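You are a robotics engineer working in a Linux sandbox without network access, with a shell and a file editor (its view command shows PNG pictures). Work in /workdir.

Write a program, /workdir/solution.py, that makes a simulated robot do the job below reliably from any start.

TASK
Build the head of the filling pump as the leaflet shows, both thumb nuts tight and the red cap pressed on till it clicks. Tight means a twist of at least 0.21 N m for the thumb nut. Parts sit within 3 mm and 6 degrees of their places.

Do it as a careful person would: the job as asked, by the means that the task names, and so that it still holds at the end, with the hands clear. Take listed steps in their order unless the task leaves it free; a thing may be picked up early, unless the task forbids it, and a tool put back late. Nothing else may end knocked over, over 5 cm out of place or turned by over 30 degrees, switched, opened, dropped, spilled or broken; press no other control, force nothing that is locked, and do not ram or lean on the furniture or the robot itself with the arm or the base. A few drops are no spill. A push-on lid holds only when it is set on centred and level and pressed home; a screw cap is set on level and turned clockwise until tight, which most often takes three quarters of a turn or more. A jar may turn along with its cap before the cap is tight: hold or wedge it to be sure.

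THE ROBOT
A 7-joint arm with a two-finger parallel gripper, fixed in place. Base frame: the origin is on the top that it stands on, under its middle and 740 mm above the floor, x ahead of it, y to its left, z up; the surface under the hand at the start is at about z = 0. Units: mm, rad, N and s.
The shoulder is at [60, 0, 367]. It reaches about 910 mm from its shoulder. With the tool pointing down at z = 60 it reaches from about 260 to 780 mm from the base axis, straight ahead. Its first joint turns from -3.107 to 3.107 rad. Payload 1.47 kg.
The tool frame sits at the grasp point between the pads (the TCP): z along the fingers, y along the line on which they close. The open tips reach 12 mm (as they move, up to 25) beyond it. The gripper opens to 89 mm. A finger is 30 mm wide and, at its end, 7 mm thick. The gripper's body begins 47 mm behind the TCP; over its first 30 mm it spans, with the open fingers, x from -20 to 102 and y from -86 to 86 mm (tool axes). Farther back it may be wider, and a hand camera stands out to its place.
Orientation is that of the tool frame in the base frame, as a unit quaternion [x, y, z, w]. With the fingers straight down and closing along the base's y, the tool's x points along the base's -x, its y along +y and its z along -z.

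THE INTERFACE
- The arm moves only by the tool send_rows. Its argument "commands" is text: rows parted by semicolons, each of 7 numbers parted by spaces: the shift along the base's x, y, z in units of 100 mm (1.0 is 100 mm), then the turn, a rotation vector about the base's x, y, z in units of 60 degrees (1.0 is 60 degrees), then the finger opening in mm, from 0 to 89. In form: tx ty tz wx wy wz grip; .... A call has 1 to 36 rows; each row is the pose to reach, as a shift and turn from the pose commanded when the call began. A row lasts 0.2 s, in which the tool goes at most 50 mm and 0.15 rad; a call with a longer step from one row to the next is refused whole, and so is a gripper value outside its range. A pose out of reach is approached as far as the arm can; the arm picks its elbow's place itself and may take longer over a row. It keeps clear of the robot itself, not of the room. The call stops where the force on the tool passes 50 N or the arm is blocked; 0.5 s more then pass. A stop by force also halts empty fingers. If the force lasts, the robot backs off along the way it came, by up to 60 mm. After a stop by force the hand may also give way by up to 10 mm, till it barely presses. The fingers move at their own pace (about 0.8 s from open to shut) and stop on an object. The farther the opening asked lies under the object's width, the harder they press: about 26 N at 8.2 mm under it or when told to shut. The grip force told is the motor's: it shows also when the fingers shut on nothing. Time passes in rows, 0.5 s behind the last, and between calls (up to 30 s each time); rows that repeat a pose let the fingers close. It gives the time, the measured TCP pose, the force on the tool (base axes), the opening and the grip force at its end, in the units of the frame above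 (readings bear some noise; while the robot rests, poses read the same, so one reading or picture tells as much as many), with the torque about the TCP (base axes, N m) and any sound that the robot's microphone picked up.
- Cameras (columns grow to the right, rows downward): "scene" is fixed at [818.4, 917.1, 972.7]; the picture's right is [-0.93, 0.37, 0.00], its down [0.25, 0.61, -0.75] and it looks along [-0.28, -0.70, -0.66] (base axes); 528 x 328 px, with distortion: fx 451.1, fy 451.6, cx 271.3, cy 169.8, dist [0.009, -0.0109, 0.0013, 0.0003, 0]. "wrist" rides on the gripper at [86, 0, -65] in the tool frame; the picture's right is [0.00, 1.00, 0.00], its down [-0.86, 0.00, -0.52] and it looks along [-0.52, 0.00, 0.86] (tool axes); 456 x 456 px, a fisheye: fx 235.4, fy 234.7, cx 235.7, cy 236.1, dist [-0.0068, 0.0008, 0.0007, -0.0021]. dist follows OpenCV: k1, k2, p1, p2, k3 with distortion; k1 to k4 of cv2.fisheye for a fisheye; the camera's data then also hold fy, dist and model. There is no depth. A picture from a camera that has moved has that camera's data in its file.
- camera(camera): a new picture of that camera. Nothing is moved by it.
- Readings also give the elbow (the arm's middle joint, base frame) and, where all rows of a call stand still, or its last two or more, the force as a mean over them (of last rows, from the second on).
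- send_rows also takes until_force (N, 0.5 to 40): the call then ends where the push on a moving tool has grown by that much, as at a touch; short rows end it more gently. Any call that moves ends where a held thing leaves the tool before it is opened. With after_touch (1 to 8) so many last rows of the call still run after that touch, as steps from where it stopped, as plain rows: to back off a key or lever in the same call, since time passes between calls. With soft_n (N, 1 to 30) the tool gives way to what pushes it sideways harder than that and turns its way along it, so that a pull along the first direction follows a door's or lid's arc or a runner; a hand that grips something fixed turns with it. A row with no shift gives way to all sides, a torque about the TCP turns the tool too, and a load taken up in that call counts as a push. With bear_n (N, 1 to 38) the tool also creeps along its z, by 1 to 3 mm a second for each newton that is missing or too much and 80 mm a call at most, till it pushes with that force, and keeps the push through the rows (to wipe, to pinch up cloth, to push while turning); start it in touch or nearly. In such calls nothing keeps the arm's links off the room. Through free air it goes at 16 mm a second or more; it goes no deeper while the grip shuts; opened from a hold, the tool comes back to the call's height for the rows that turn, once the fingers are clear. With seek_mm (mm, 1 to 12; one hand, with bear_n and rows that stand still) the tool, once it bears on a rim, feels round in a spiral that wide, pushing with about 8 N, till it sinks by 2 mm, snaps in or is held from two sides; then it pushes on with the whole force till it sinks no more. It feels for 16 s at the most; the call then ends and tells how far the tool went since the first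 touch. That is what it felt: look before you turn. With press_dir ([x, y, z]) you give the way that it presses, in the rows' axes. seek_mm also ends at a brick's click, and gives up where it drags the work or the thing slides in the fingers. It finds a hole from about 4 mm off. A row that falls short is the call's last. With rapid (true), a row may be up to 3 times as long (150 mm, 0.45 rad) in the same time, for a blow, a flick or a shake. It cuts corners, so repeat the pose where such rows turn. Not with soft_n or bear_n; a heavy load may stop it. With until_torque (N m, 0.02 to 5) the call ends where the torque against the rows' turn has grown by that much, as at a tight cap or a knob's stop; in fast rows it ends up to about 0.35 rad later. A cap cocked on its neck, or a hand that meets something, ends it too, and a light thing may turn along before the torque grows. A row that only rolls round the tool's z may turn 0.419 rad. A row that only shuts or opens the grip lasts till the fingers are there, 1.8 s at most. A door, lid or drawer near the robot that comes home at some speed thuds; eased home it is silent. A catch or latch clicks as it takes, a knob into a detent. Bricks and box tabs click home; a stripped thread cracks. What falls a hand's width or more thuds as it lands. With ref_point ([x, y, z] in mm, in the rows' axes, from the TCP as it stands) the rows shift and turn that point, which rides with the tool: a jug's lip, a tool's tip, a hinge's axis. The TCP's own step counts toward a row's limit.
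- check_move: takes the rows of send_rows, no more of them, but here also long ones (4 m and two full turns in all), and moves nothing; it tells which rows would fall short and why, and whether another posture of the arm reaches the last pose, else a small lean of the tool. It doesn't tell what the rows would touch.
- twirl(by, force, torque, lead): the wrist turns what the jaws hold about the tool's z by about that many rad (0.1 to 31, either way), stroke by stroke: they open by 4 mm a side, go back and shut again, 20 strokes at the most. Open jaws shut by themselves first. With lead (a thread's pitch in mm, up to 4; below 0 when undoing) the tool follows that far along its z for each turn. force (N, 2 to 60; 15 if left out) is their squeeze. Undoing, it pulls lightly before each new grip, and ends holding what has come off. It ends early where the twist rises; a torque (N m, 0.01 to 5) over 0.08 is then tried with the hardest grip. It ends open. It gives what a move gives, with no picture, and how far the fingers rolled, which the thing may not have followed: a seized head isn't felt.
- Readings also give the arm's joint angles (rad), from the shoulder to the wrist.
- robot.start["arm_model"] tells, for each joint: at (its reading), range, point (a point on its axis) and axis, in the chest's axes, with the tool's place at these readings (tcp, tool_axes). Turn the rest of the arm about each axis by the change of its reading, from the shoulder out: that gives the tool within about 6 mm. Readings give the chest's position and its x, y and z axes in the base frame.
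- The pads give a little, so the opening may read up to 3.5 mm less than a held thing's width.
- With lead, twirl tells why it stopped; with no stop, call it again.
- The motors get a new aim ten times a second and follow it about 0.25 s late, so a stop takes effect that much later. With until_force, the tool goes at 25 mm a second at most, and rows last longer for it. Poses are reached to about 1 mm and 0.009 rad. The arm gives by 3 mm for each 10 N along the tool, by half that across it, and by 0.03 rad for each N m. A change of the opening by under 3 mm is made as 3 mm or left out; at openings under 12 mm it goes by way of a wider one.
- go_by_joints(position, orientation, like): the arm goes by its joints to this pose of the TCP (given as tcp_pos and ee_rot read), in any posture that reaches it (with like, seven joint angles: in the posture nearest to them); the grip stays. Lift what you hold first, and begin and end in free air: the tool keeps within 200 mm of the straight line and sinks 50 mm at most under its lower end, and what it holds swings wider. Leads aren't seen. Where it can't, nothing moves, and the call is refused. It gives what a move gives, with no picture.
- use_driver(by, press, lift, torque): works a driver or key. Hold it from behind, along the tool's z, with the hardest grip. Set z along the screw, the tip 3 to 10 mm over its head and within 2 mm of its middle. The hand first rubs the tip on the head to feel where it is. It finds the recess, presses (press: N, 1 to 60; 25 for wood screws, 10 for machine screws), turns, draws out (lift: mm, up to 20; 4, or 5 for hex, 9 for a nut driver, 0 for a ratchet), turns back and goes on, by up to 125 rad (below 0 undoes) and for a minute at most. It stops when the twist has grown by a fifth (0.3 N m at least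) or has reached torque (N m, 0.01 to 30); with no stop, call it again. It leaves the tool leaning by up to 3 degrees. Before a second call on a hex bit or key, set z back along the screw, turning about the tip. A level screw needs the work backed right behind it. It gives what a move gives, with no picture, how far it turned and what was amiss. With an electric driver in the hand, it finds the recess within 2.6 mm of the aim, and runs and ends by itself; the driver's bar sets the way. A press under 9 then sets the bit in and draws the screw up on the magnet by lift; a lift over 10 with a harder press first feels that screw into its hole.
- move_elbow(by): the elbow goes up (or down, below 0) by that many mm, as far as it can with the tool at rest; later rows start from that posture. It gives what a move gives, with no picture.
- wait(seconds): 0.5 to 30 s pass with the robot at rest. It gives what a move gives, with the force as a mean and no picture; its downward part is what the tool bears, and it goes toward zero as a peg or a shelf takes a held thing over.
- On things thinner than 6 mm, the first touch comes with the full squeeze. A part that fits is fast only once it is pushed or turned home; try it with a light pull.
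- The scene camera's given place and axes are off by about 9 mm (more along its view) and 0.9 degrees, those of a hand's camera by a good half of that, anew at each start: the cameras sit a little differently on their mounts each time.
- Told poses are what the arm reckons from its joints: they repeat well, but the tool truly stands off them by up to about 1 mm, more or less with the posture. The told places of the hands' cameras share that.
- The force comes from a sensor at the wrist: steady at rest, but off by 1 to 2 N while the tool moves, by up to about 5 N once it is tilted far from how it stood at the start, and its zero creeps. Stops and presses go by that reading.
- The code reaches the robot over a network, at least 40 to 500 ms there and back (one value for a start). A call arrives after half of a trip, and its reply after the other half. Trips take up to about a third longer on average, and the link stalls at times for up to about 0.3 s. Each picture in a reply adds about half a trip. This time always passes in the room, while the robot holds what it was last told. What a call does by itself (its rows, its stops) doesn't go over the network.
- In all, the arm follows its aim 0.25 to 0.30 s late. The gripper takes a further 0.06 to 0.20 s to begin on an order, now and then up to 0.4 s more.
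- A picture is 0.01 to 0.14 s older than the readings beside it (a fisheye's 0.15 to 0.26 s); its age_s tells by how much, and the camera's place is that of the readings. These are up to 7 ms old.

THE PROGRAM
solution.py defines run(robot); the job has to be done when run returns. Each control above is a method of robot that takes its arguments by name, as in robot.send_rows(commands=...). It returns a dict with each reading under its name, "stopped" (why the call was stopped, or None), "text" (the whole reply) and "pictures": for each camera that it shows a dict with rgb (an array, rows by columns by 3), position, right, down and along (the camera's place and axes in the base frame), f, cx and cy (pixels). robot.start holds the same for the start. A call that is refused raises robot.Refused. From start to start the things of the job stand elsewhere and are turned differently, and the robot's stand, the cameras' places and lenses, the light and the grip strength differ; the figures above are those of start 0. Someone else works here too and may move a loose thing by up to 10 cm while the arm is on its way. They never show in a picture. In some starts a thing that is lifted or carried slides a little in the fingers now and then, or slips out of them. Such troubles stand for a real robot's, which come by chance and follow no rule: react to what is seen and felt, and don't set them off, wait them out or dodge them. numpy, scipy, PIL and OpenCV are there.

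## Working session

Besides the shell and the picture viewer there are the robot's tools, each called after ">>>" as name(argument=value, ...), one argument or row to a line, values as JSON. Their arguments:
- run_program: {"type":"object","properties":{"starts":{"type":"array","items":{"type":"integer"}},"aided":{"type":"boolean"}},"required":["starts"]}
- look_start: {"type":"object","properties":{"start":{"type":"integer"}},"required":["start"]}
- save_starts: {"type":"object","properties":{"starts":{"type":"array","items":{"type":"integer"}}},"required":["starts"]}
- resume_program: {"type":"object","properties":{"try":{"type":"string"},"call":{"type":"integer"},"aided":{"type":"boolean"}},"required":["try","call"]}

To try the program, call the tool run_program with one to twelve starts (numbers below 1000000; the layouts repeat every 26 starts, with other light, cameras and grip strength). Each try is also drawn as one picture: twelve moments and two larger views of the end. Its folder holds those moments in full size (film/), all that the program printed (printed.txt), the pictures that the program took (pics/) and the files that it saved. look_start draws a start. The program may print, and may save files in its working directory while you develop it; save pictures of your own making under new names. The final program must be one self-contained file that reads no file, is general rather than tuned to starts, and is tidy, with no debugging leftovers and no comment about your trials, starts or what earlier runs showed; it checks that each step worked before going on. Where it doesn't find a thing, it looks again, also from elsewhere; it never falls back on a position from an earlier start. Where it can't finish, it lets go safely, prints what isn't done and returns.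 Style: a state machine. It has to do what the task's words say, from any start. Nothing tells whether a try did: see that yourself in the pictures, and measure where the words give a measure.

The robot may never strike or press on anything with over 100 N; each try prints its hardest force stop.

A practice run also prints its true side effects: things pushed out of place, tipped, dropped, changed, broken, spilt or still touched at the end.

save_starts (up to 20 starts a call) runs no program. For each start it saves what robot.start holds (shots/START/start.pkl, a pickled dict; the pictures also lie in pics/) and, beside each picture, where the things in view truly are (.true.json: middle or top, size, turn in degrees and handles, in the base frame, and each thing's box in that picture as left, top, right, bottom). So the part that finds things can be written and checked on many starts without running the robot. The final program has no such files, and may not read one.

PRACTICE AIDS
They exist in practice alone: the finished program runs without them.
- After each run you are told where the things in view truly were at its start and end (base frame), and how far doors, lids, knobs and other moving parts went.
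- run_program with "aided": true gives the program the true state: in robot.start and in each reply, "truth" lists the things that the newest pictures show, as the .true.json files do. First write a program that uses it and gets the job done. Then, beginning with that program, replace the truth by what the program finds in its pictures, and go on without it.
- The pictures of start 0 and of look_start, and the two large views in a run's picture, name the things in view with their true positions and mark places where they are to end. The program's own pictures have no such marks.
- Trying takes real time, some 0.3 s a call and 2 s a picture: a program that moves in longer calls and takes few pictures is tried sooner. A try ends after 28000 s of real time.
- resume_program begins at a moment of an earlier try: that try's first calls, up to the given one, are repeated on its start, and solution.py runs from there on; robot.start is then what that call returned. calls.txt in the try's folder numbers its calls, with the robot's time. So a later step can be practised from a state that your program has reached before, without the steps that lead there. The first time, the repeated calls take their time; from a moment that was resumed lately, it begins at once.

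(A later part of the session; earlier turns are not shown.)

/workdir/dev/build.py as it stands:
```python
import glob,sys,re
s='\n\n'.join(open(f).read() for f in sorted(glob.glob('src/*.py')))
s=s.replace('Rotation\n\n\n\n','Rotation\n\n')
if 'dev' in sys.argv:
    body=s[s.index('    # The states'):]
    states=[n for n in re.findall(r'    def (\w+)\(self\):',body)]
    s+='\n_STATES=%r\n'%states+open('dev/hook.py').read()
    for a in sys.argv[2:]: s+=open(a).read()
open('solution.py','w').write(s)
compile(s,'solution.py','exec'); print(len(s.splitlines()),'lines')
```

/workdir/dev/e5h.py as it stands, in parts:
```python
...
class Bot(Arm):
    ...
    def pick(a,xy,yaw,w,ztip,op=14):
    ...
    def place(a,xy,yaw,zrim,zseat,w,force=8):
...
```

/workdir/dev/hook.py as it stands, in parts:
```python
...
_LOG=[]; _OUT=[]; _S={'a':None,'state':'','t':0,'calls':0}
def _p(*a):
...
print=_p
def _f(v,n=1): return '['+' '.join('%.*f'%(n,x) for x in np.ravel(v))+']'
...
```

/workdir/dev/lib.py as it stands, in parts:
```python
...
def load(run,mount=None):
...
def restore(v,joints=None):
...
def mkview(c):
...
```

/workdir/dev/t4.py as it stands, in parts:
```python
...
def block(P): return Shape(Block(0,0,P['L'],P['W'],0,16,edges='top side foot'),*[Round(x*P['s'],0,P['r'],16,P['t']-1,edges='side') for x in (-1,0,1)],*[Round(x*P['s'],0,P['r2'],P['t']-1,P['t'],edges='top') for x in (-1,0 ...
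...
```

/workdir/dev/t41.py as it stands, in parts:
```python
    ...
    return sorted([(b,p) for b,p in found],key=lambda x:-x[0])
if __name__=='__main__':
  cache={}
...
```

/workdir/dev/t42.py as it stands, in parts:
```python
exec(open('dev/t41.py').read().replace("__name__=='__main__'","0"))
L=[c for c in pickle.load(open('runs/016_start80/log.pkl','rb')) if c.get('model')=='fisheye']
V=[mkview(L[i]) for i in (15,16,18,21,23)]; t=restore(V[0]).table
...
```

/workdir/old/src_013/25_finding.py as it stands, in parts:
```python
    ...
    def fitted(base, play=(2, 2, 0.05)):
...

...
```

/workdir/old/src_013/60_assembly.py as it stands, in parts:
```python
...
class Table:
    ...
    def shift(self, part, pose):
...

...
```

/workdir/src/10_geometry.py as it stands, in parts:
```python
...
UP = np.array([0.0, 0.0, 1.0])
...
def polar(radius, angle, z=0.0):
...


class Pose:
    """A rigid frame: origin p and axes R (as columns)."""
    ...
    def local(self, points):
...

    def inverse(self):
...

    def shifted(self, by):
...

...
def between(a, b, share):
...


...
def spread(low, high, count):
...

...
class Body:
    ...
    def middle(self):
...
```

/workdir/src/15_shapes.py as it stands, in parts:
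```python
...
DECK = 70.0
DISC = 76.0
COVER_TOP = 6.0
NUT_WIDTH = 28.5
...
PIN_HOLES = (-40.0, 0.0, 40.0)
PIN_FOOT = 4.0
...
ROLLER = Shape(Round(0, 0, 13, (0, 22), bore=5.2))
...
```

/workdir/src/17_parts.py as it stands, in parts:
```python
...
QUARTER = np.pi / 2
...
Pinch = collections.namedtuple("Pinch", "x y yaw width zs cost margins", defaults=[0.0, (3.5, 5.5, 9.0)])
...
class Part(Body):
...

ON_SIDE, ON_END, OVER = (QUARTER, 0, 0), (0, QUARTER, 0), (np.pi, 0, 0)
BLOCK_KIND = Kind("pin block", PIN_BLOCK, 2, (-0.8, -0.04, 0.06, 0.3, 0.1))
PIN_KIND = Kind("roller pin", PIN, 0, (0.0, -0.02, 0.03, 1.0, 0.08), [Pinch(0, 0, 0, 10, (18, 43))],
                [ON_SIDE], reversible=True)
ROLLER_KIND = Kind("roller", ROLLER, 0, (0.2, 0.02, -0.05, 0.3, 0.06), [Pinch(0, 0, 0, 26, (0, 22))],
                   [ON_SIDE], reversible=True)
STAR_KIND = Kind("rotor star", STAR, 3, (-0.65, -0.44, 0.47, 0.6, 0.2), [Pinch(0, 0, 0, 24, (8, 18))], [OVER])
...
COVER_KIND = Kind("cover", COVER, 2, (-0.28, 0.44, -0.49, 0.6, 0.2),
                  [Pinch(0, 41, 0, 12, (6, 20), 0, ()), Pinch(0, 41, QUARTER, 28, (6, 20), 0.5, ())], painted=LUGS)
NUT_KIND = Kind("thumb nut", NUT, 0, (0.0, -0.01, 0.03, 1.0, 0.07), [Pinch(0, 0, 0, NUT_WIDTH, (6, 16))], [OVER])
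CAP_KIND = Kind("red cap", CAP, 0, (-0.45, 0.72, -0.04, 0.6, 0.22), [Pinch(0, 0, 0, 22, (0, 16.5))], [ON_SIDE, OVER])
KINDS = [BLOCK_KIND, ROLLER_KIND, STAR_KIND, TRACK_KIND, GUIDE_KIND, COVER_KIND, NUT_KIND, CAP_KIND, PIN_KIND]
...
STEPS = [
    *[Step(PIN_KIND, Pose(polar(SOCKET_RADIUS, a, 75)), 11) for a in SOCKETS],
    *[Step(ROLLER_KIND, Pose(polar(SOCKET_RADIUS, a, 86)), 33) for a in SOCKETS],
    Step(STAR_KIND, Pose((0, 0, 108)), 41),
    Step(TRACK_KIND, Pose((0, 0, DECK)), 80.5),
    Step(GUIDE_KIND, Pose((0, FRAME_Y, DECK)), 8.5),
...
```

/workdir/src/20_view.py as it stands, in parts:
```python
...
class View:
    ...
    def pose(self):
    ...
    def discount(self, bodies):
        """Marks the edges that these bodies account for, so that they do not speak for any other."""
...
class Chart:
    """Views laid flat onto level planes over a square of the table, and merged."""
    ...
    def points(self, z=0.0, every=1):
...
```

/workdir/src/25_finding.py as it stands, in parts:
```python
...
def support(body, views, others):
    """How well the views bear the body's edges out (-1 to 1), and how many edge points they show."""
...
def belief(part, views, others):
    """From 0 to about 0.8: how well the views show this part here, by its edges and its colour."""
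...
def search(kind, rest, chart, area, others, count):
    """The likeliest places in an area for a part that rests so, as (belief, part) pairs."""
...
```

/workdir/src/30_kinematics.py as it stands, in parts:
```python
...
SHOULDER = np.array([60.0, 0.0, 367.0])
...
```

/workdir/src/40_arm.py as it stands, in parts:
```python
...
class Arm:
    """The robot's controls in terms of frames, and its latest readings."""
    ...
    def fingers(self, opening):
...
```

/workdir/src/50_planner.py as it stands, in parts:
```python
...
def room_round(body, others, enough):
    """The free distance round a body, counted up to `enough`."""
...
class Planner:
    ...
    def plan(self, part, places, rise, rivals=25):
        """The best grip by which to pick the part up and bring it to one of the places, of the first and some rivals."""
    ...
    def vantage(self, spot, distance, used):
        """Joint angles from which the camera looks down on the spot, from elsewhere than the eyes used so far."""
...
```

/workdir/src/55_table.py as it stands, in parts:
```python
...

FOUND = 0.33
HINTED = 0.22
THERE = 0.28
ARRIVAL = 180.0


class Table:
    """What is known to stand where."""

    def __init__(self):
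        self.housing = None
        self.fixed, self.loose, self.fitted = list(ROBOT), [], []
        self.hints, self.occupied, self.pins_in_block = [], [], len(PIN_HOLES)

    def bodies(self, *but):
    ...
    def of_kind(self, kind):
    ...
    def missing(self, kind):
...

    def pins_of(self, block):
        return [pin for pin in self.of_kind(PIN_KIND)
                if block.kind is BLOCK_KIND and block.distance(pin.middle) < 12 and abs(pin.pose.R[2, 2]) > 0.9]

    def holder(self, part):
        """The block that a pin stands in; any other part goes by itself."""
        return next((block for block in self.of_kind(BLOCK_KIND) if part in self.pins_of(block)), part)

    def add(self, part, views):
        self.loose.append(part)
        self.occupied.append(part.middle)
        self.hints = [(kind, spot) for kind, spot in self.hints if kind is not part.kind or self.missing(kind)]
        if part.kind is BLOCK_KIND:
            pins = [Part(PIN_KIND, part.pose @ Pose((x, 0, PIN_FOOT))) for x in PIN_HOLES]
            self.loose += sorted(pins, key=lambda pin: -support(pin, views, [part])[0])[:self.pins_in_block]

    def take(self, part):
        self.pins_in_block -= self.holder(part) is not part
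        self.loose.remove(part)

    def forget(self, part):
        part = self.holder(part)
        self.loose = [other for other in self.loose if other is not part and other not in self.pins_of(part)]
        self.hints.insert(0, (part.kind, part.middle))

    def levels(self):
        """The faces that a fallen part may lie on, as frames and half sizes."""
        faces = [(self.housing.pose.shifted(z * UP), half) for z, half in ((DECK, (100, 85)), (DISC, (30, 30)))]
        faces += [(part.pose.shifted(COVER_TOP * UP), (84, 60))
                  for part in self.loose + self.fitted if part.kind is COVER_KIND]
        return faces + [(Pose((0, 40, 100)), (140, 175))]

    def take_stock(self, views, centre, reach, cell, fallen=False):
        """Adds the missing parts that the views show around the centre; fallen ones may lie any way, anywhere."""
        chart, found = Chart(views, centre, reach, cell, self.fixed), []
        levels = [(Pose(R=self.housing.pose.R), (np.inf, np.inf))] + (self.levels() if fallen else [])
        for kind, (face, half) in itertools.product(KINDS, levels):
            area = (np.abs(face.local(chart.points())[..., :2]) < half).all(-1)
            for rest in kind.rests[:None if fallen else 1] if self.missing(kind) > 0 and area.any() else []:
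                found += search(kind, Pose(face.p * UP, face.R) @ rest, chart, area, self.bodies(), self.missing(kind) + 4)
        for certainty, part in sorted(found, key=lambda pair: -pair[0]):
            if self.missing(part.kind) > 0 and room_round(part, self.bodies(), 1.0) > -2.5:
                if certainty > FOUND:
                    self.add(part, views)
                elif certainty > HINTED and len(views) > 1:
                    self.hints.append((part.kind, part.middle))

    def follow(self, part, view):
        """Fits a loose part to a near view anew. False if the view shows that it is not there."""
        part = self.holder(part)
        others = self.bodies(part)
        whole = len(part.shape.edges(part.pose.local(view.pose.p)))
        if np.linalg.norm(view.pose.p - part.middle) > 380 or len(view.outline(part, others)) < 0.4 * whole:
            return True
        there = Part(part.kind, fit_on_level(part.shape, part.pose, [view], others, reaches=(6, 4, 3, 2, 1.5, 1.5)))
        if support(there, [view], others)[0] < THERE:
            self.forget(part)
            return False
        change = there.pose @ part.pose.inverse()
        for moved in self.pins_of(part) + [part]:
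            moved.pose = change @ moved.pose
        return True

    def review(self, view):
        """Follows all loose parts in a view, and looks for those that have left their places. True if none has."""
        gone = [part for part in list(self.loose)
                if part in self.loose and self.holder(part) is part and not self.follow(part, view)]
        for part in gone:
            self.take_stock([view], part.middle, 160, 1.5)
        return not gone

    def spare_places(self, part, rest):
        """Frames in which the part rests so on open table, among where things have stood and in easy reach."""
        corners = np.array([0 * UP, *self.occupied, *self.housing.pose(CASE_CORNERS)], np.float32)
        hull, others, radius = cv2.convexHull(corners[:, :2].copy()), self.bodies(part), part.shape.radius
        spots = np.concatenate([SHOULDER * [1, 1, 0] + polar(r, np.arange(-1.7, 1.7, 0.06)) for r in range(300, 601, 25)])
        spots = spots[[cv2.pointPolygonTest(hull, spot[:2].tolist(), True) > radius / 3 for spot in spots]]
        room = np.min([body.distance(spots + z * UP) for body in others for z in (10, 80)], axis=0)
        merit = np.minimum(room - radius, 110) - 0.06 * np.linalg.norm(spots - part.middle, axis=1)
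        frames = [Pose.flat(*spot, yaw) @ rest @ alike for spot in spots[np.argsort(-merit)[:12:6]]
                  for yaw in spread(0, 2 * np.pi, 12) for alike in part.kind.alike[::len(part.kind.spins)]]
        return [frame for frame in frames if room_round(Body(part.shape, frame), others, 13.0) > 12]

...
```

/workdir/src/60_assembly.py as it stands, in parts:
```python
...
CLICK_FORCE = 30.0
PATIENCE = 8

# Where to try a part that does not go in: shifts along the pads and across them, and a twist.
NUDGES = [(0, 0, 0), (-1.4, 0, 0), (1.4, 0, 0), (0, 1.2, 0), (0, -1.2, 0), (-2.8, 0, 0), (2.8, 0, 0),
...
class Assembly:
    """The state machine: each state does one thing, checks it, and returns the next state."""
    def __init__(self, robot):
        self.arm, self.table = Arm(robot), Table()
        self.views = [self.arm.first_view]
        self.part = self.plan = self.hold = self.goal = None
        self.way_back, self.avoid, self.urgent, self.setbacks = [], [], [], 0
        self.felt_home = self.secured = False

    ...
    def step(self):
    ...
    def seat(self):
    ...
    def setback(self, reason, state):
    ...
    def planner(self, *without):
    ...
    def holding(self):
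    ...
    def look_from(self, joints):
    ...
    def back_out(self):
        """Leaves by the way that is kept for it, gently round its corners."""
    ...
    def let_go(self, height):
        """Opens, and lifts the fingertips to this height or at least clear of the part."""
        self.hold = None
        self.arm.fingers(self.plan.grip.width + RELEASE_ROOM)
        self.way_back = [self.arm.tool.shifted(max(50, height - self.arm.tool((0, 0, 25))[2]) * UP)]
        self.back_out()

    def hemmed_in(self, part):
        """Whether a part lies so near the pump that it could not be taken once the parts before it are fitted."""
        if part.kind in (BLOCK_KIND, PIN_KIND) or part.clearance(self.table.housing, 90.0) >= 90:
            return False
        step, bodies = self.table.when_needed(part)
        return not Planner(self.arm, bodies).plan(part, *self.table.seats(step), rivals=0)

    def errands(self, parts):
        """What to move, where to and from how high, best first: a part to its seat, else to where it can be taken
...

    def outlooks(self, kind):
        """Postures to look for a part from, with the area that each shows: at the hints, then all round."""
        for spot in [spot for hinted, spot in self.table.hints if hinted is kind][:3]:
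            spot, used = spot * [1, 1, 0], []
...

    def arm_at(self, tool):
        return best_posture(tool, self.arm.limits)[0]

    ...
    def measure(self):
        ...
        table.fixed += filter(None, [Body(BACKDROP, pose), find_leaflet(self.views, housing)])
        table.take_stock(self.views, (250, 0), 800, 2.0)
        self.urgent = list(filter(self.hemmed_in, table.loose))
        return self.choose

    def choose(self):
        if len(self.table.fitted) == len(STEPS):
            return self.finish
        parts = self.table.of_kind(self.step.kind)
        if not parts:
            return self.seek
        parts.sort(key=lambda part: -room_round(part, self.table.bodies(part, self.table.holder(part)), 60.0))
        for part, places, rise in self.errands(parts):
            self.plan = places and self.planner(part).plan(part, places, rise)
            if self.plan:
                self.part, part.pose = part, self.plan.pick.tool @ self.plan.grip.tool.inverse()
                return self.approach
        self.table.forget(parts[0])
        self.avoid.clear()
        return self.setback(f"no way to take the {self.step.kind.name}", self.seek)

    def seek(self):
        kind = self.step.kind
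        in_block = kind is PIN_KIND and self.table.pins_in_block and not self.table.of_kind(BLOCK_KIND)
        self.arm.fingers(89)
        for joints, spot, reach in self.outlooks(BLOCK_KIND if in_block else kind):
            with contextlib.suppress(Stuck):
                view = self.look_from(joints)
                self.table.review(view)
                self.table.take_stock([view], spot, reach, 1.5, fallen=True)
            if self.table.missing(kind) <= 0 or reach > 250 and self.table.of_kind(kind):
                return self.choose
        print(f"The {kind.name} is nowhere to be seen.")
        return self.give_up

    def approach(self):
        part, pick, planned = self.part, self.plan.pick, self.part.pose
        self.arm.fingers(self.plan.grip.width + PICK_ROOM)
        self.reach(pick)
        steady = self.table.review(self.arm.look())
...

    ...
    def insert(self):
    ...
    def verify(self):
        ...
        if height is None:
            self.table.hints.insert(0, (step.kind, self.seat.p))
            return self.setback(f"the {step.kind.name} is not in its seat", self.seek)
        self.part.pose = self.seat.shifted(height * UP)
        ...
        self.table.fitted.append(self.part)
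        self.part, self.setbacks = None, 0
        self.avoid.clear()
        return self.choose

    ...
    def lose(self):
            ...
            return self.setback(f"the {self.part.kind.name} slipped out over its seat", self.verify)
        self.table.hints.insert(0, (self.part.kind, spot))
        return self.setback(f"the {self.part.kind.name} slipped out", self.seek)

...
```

View /workdir/v/a.png

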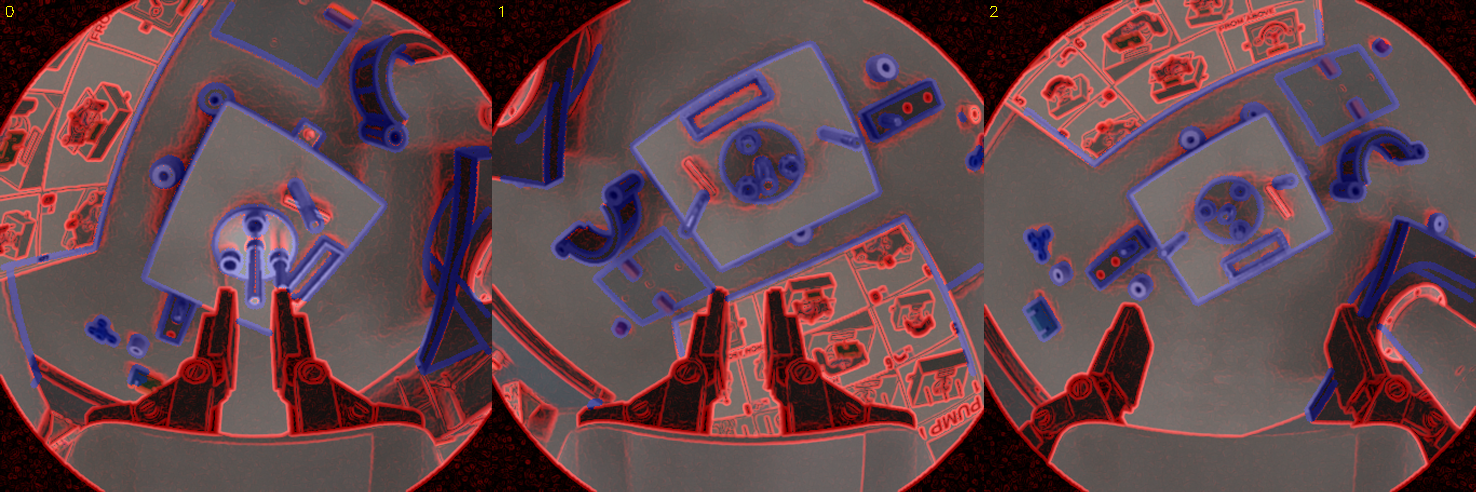

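```bash
cd /workdir && python - <<'E'
def sub(f,a,b):
    s=open(f).read(); assert a in s,(f,a); open(f,'w').write(s.replace(a,b,1))
def cut(f,a,b,new=''):
    s=open(f).read(); i=s.index(a); j=s.index(b,i); open(f,'w').write(s[:i]+new+s[j:])
T='src/55_table.py'
cut(T,'FOUND = 0.33','class Table:','''FOUND = 0.33
HINTED = 0.2
THERE = 0.28
ARRIVAL = 180.0
SEARCH_SPOTS = [SHOULDER * [1, 1, 0] + polar(radius, angle) for radius, widest, count in ((330, 2.6, 6), (600, 1.9, 8))
                for angle in spread(-widest, widest, count)]


''')
sub(T,'''        self.hints, self.occupied, self.pins_in_block = [], [], len(PIN_HOLES)
''','''        self.occupied, self.pins_in_block = [], len(PIN_HOLES)
        self.hints, self.inspected, self.mistaken = [], [], []
''')
cut(T,'    def add(self, part, views):','    def take(self','''    def add(self, part, views):
        self.pins_in_block += self.holder(part) is not part
        self.loose.append(part)
        self.occupied.append(part.middle)
        if part.kind is BLOCK_KIND:
            self.loose += sorted(pins_in(part), key=lambda pin: -support(pin, views, [part])[0])[:self.pins_in_block]

''')
sub(T,'''class Table:''','''def pins_in(block):
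    return [Part(PIN_KIND, block.pose @ Pose((x, 0, PIN_FOOT))) for x in PIN_HOLES]


class Table:''')
cut(T,'    def forget(self, part):','    def follow(self','''    def forget(self, part):
        part = self.holder(part)
        self.loose = [other for other in self.loose if other is not part and other not in self.pins_of(part)]
        self.suspect(part.kind, part.middle)

    def suspect(self, kind, spot):
        """Notes that a part of this kind has been lost here, so that all places are worth a look anew."""
        self.hints.insert(0, (kind, spot))
        self.inspected.clear()

    def next_spot(self):
        """Where to look for missing parts: where there was a hint of one, then all round. None if nowhere."""
        wanted = [kind for kind in KINDS if self.missing(kind) > 0]
        self.hints = [(kind, spot) for kind, spot in self.hints if kind in wanted]
        last = self.inspected[0] if self.inspected else self.housing.pose.p
        all_round = sorted(SEARCH_SPOTS, key=lambda spot: np.linalg.norm(spot - last)) if wanted else []
        for spot in [spot for _, spot in self.hints] + all_round:
            spot = spot * [1, 1, 0] + (DECK + 10) * (self.housing.distance(spot * [1, 1, 0] + 30 * UP) < 0) * UP
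            if all(np.linalg.norm(spot - other) > 50 for other in self.inspected):
                self.inspected.append(spot)
                return spot
        return None

    def levels(self):
        """The faces that a fallen part may lie on, as frames and half sizes."""
        tops = {COVER_KIND: (COVER_TOP, (84, 60)), BLOCK_KIND: (BLOCK_KIND.height, (60, 18))}
        faces = [(self.housing.pose.shifted(z * UP), half) for z, half in ((DECK, (100, 85)), (DISC, (30, 30)))]
        faces += [(part.pose.shifted(tops[part.kind][0] * UP), tops[part.kind][1])
                  for part in self.loose + self.fitted if part.kind in tops]
        return faces + [(Pose((0, 40, 100)), (140, 175))]

    def sightings(self, views, centre, reach, cell, fallen):
        """The missing parts that the views may show around the centre, as (belief, part) pairs."""
        bodies = self.bodies()
        for view in views if fallen else []:
            view.discount(bodies)
        chart, found = Chart(views, centre, reach, cell, bodies), []
        levels = [(Pose(R=self.housing.pose.R), (np.inf, np.inf))] + (self.levels() if fallen else [])
        for (face, half), kind in itertools.product(levels, [kind for kind in KINDS if self.missing(kind) > 0]):
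            area = (np.abs(face.local(chart.points())[..., :2]) < half).all(-1)
            for rest in kind.rests[:None if fallen else 1] if area.any() else []:
                found += search(kind, Pose(face.p * UP, face.R) @ rest, chart, area, bodies, self.missing(kind) + 4)
        for pin in [pin for block in self.of_kind(BLOCK_KIND) for pin in pins_in(block)]:
            found.append((belief(pin, views, bodies), pin))
        return [(certainty - 0.1 * sum(np.linalg.norm(part.middle - spot) < 10 for spot in self.mistaken), part)
                for certainty, part in found]

    def take_stock(self, views, centre, reach, cell, fallen=False):
        """Adds the missing parts that the views show, and returns them; fallen ones may lie any way, anywhere."""
        known = list(self.loose)
        for certainty, part in sorted(self.sightings(views, centre, reach, cell, fallen), key=lambda pair: -pair[0]):
            if self.missing(part.kind) > 0 and room_round(part, self.bodies(self.holder(part)), 1.0) > -2.5:
                if certainty > FOUND:
                    self.add(part, views)
                elif certainty > HINTED:
                    self.hints.append((part.kind, part.middle))
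        return [part for part in self.loose if part not in known]

''')
cut(T,'    def review(self, view):','    def spare_places','''    def review(self, view):
        """Follows all loose parts in a view. True if none has left its place."""
        return all([self.follow(part, view) for part in self.loose if self.holder(part) is part])

''')
A='src/60_assembly.py'
cut(A,'    def outlooks(self','    def arm_at')
sub(A,'''        table.take_stock(self.views, (250, 0), 800, 2.0)
        self.urgent = list(filter(self.hemmed_in, table.loose))
''','''        self.urgent += filter(self.hemmed_in, table.take_stock(self.views, (250, 0), 800, 2.0))
''')
cut(A,'    def choose(self):','    def approach(self','''    def choose(self):
        table = self.table
        if len(table.fitted) == len(STEPS):
            return self.finish
        self.spot = table.next_spot()
        if self.spot is not None:
            return self.inspect
        parts = table.of_kind(self.step.kind)
        if not parts:
            print(f"The {self.step.kind.name} is nowhere to be seen.")
            return self.give_up
        parts.sort(key=lambda part: (part.middle[2] < DECK, -room_round(part, table.bodies(part, table.holder(part)), 60.0)))
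        for part, places, rise in self.errands(parts):
            self.plan = places and self.planner(part).plan(part, places, rise)
            if self.plan:
                self.part, part.pose = part, self.plan.pick.tool @ self.plan.grip.tool.inverse()
                return self.approach
        table.mistaken.append(parts[0].middle)
        table.forget(parts[0])
        self.avoid.clear()
        return self.setback(f"no way to take the {self.step.kind.name}", self.choose)

    def inspect(self):
        views = []
        self.arm.fingers(89)
        for distance in (250, 290, 220):
            with contextlib.suppress(Stuck):
                views.append(self.look_from(self.planner().vantage(self.spot, distance, [view.pose.p for view in views])))
                self.table.review(views[-1])
        if views:
            self.urgent += filter(self.hemmed_in, self.table.take_stock(views, self.spot, 220, 1.5, fallen=True))
        return self.choose

''')
sub(A,'''        if part.kind in (BLOCK_KIND, PIN_KIND) or part.clearance''','''        if part.kind in (BLOCK_KIND, PIN_KIND, self.step.kind) or part.clearance''')
sub(A,'self.part = self.plan = self.hold = self.goal = None','self.part = self.plan = self.hold = self.goal = self.spot = None')
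sub(A,'''            self.table.hints.insert(0, (step.kind, self.seat.p))
            return self.setback(f"the {step.kind.name} is not in its seat", self.seek)''','''            self.table.suspect(step.kind, self.seat.p)
            return self.setback(f"the {step.kind.name} is not in its seat", self.choose)''')
sub(A,'''        self.table.hints.insert(0, (self.part.kind, spot))
        return self.setback(f"the {self.part.kind.name} slipped out", self.seek)''','''        self.table.suspect(self.part.kind, spot)
        return self.setback(f"the {self.part.kind.name} slipped out", self.choose)''')
sub(A,'''            self.back_out()
            self.table.forget(part)
            return self.setback(f"the fingers missed''','''            self.back_out()
            self.table.mistaken.append(part.middle)
            self.table.forget(part)
            return self.setback(f"the fingers missed''')
sub('src/17_parts.py','''                [ON_SIDE], reversible=True)
ROLLER''','''                [ON_SIDE, PROPPED], reversible=True)
ROLLER''')
sub('src/17_parts.py','ON_SIDE, ON_END, OVER = (QUARTER, 0, 0), (0, QUARTER, 0), (np.pi, 0, 0)','ON_SIDE, PROPPED, ON_END, OVER = (QUARTER, 0, 0), (1.2, 0, 0), (0, QUARTER, 0), (np.pi, 0, 0)')
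sub('src/17_parts.py','[Pinch(0, 0, 0, NUT_WIDTH, (6, 16))], [OVER])','[Pinch(0, 0, 0, NUT_WIDTH, (6, 16))], [ON_SIDE, OVER])')
E
grep -n "seek\|hints" src/*.py; python dev/build.py
```

```text
src/55_table.py:22:        self.hints, self.inspected, self.mistaken = [], [], []
src/55_table.py:62:        self.hints.insert(0, (kind, spot))
src/55_table.py:68:        self.hints = [(kind, spot) for kind, spot in self.hints if kind in wanted]
src/55_table.py:71:        for spot in [spot for _, spot in self.hints] + all_round:
src/55_table.py:110:                    self.hints.append((part.kind, part.middle))
1682 lines
```

```bash
cd /workdir && python - <<'E'
def sub(f,a,b):
    s=open(f).read(); assert a in s,(f,a); open(f,'w').write(s.replace(a,b,1))
def cut(f,a,b,new=''):
    s=open(f).read(); i=s.index(a); j=s.index(b,i); open(f,'w').write(s[:i]+new+s[j:])
T='src/55_table.py'
cut(T,'    def pins_of(self','    def add(self','''    def holder(self, part):
        """The block that a pin stands in; any other part goes by itself."""
        upright_pin = part.kind is PIN_KIND and abs(part.pose.R[2, 2]) > 0.9
        return next((block for block in self.of_kind(BLOCK_KIND) if upright_pin and block.distance(part.pose.p) < 0
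                     or upright_pin and block.distance(part.pose(PIN_KIND.height * UP)) < 0), part)

    def group(self, part):
        """The part, and the pins that stand in it."""
        return [other for other in self.loose if self.holder(other) is part]

''')
sub(T,'''        return next((block for block in self.of_kind(BLOCK_KIND) if upright_pin and block.distance(part.pose.p) < 0
                     or upright_pin and block.distance(part.pose(PIN_KIND.height * UP)) < 0), part)''','''        blocks = self.of_kind(BLOCK_KIND) if upright_pin else []
        return next((block for block in blocks if block.distance(part.middle - 16 * UP) < -2), part)''')
sub(T,'''        self.loose = [other for other in self.loose if other is not part and other not in self.pins_of(part)]
''','''        self.loose = [other for other in self.loose if self.holder(other) is not part]
''')
sub(T,'''        for moved in self.pins_of(part) + [part]:''','''        for moved in self.group(part):''')
sub(T,'''        return all([self.follow(part, view) for part in self.loose if self.holder(part) is part])''','''        return all([self.follow(part, view) for part in [part for part in self.loose if self.holder(part) is part]])''')
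A='src/60_assembly.py'
sub(A,'''        if self.spot is not None:
''','''        if self.spot is not None and self.searches < LONGEST_SEARCH:
''')
sub(A,'''        views = []
        self.arm.fingers(89)''','''        views, self.searches = [], self.searches + 1
        self.arm.fingers(89)''')
sub(A,'''        self.way_back, self.avoid, self.urgent, self.setbacks = [], [], [], 0
''','''        self.way_back, self.avoid, self.urgent = [], [], []
        self.setbacks = self.searches = 0
''')
sub(A,'''        self.part, self.setbacks = None, 0
''','''        self.part, self.setbacks, self.searches = None, 0, 0
''')
sub(A,'''PATIENCE = 8
''','''PATIENCE = 8
LONGEST_SEARCH = 30
''')
E
cat > dev/drops.py <<'E'

# ===== DEV: induced drops, truth-assisted finds
_rng=None; _D={'plan':{}}
_PD={'roller pin':0.75,'roller':0.45,'rotor star':0.5,'curved track':0.25,'tube guide':0.4,'cover':0.25,'thumb nut':0.5,'red cap':0.6}
_TN={'roller pin':'roller pin','roller':'pump roller','rotor star':'rotor star','curved track':'curved track','tube guide':'tube guide','cover':'pump cover','thumb nut':'thumb nut','red cap':'shaft cap','pin block':'pin block'}
def _due(phase):
    global _rng
    a=_S['a']
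    if _rng is None:
        _rng=np.random.default_rng(int(a.views[0].rgb.sum()))
        for i,s in enumerate(STEPS):
            if _rng.random()<_PD[s.kind.name]: _D['plan'][i]=_rng.choice(['grasp','carry','insert'],p=[0.25,0.35,0.4])
    i=len(a.table.fitted)
    if a.hold is not None and a.part.kind is a.step.kind and _S['state']==phase and _D['plan'].get(i)==phase:
        del _D['plan'][i]; return True
def _drop():
    a=_S['a']; _p('   DROP',a.part.kind.name,_S['state'],_f((a.arm.tool@a.hold).p,0)); w=a.plan.grip.width
    a.arm.fingers(w+4); a.arm.fingers(w+4); a.arm.shift(3*UP,1.0); a.arm.fingers(w-10)
_sw=Arm.swing
def _swing(self,joints):
    if _due('carry'):
        _sw(self,self.joints+_rng.uniform(0.3,0.9)*(joints-self.joints)); _drop(); return True
    return _sw(self,joints)
Arm.swing=_swing
_mv=Arm.move
def _move(self,target,step=15.0,**o):
    if _due('grasp') or _due('insert'):
        _mv(self,between(self.tool,target,_rng.uniform(0.25,1.0)),step,**o); _drop()
        if _S['state']=='insert': return False
    return _mv(self,target,step,**o)
Arm.move=_move
_sg=Table.sightings
def _sightings(self,views,centre,reach,cell,fallen):
    F=_sg(self,views,centre,reach,cell,fallen)
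    if not fallen: return F
    T=[t for c in _LOG[-len(views):] for t in c['truth'] or []]
    def off(p):
        ts=[t for t in T if t['name']==_TN[p.kind.name] and all(np.linalg.norm(b.middle-t['centre'])>8 for b in self.loose+self.fitted if b.kind is p.kind)]
        lean=np.degrees(p.pose.lean)
        return min([np.linalg.norm(p.middle-t['centre'])+min(abs(lean-t['tilt']),abs(180-lean-t['tilt']) if len(p.kind.alike)>len(p.kind.spins) else 999)/8 for t in ts],default=99)
    F.sort(key=lambda x:-x[0])
    ok=[(b,p) for b,p in F if self.missing(p.kind)>0 and room_round(p,self.bodies(self.holder(p)),1.0)>-2.5]
    _p('   sight',' | '.join('%s %.2f %s l%.0f off %.0f'%(p.kind.name[-5:],b,_f(p.middle,0),np.degrees(p.pose.lean),off(p)) for b,p in ok[:3]))
    _p('   truth',*{(t['name'][-5:],tuple(t['centre']),t['tilt']) for t in T for k in KINDS if self.missing(k)>0 and t['name']==_TN[k.name] and all(np.linalg.norm(b.middle-t['centre'])>8 for b in self.loose+self.fitted if b.kind is k)})
    if not T: return F
    lim=lambda p: 14 if p.kind is STAR_KIND else 6
    return [(max(b,0.34) if off(p)<lim(p) else min(b,0.19),p) for b,p in F]
Table.sightings=_sightings
_gu=Assembly.give_up
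def _give_up(self):
    if self.holding() or not self.table.housing: return _gu(self)
    _p('   SKIP step',len(self.table.fitted)); self.back_out()
    t=self.table; k=self.step.kind; t.fitted.append(Part(k,self.seat)); self.part=self.hold=None; self.setbacks=self.searches=0; self.avoid.clear()
    return self.choose
Assembly.give_up=_give_up
LONGEST_SEARCH=4
PATIENCE=5
E
python dev/build.py dev dev/drops.py; cat > dev/t44.py <<'E'
exec(open('dev/t41.py').read().replace("__name__=='__main__'","0"))
L=[c for c in pickle.load(open('runs/016_start80/log.pkl','rb')) if c.get('model')=='fisheye']
V=[mkview(L[i]) for i in (15,16,18)]; a=restore(V[0]); t=a.table; t.pins_in_block=1; t.occupied=[p.middle for p in t.loose]
print([(k.name,t.missing(k)) for k in KINDS])
t.suspect(PIN_KIND,a.seat.p); sp=t.next_spot(); print(sp); t0=time.time()
new=t.take_stock(V,sp,220,1.5,True); print([(p.kind.name,p.middle,p.pose.R[:,2]) for p in new],time.time()-t0,t.hints, t.pins_in_block)
print(t.review(V[0]),t.review(V[1]),[(k.name,t.missing(k)) for k in KINDS])
t0=time.time(); print(a.choose(),time.time()-t0,a.part.middle,a.plan.cost,np.degrees(a.plan.pick.tool.lean))
E
OMP_NUM_THREADS=1 python dev/t44.py
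```

```text
1833 lines
[('pin block', 0), ('roller', 0), ('rotor star', 0), ('curved track', 0), ('tube guide', 0), ('cover', 0), ('thumb nut', 0), ('red cap', 0), ('roller pin', 1)]
[349.58 -98.81  80.  ]
[('roller pin', array([ 303.57, -100.38,   74.83]), array([-0.83,  0.56,  0.  ]))] 17.53421902656555 [(<__main__.Kind object at 0x7f7aa9bd4cd0>, array([349.58, -98.81,  75.  ]))] 1
True True [('pin block', 0), ('roller', 0), ('rotor star', 0), ('curved track', 0), ('tube guide', 0), ('cover', 0), ('thumb nut', 0), ('red cap', 0), ('roller pin', 0)]
<bound method Assembly.approach of <__main__.Assembly object at 0x7f7abf2eef90>> 14.558009147644043 [ 303.62 -100.52   74.83] 6.5217780441801825 170.0000000000001
```

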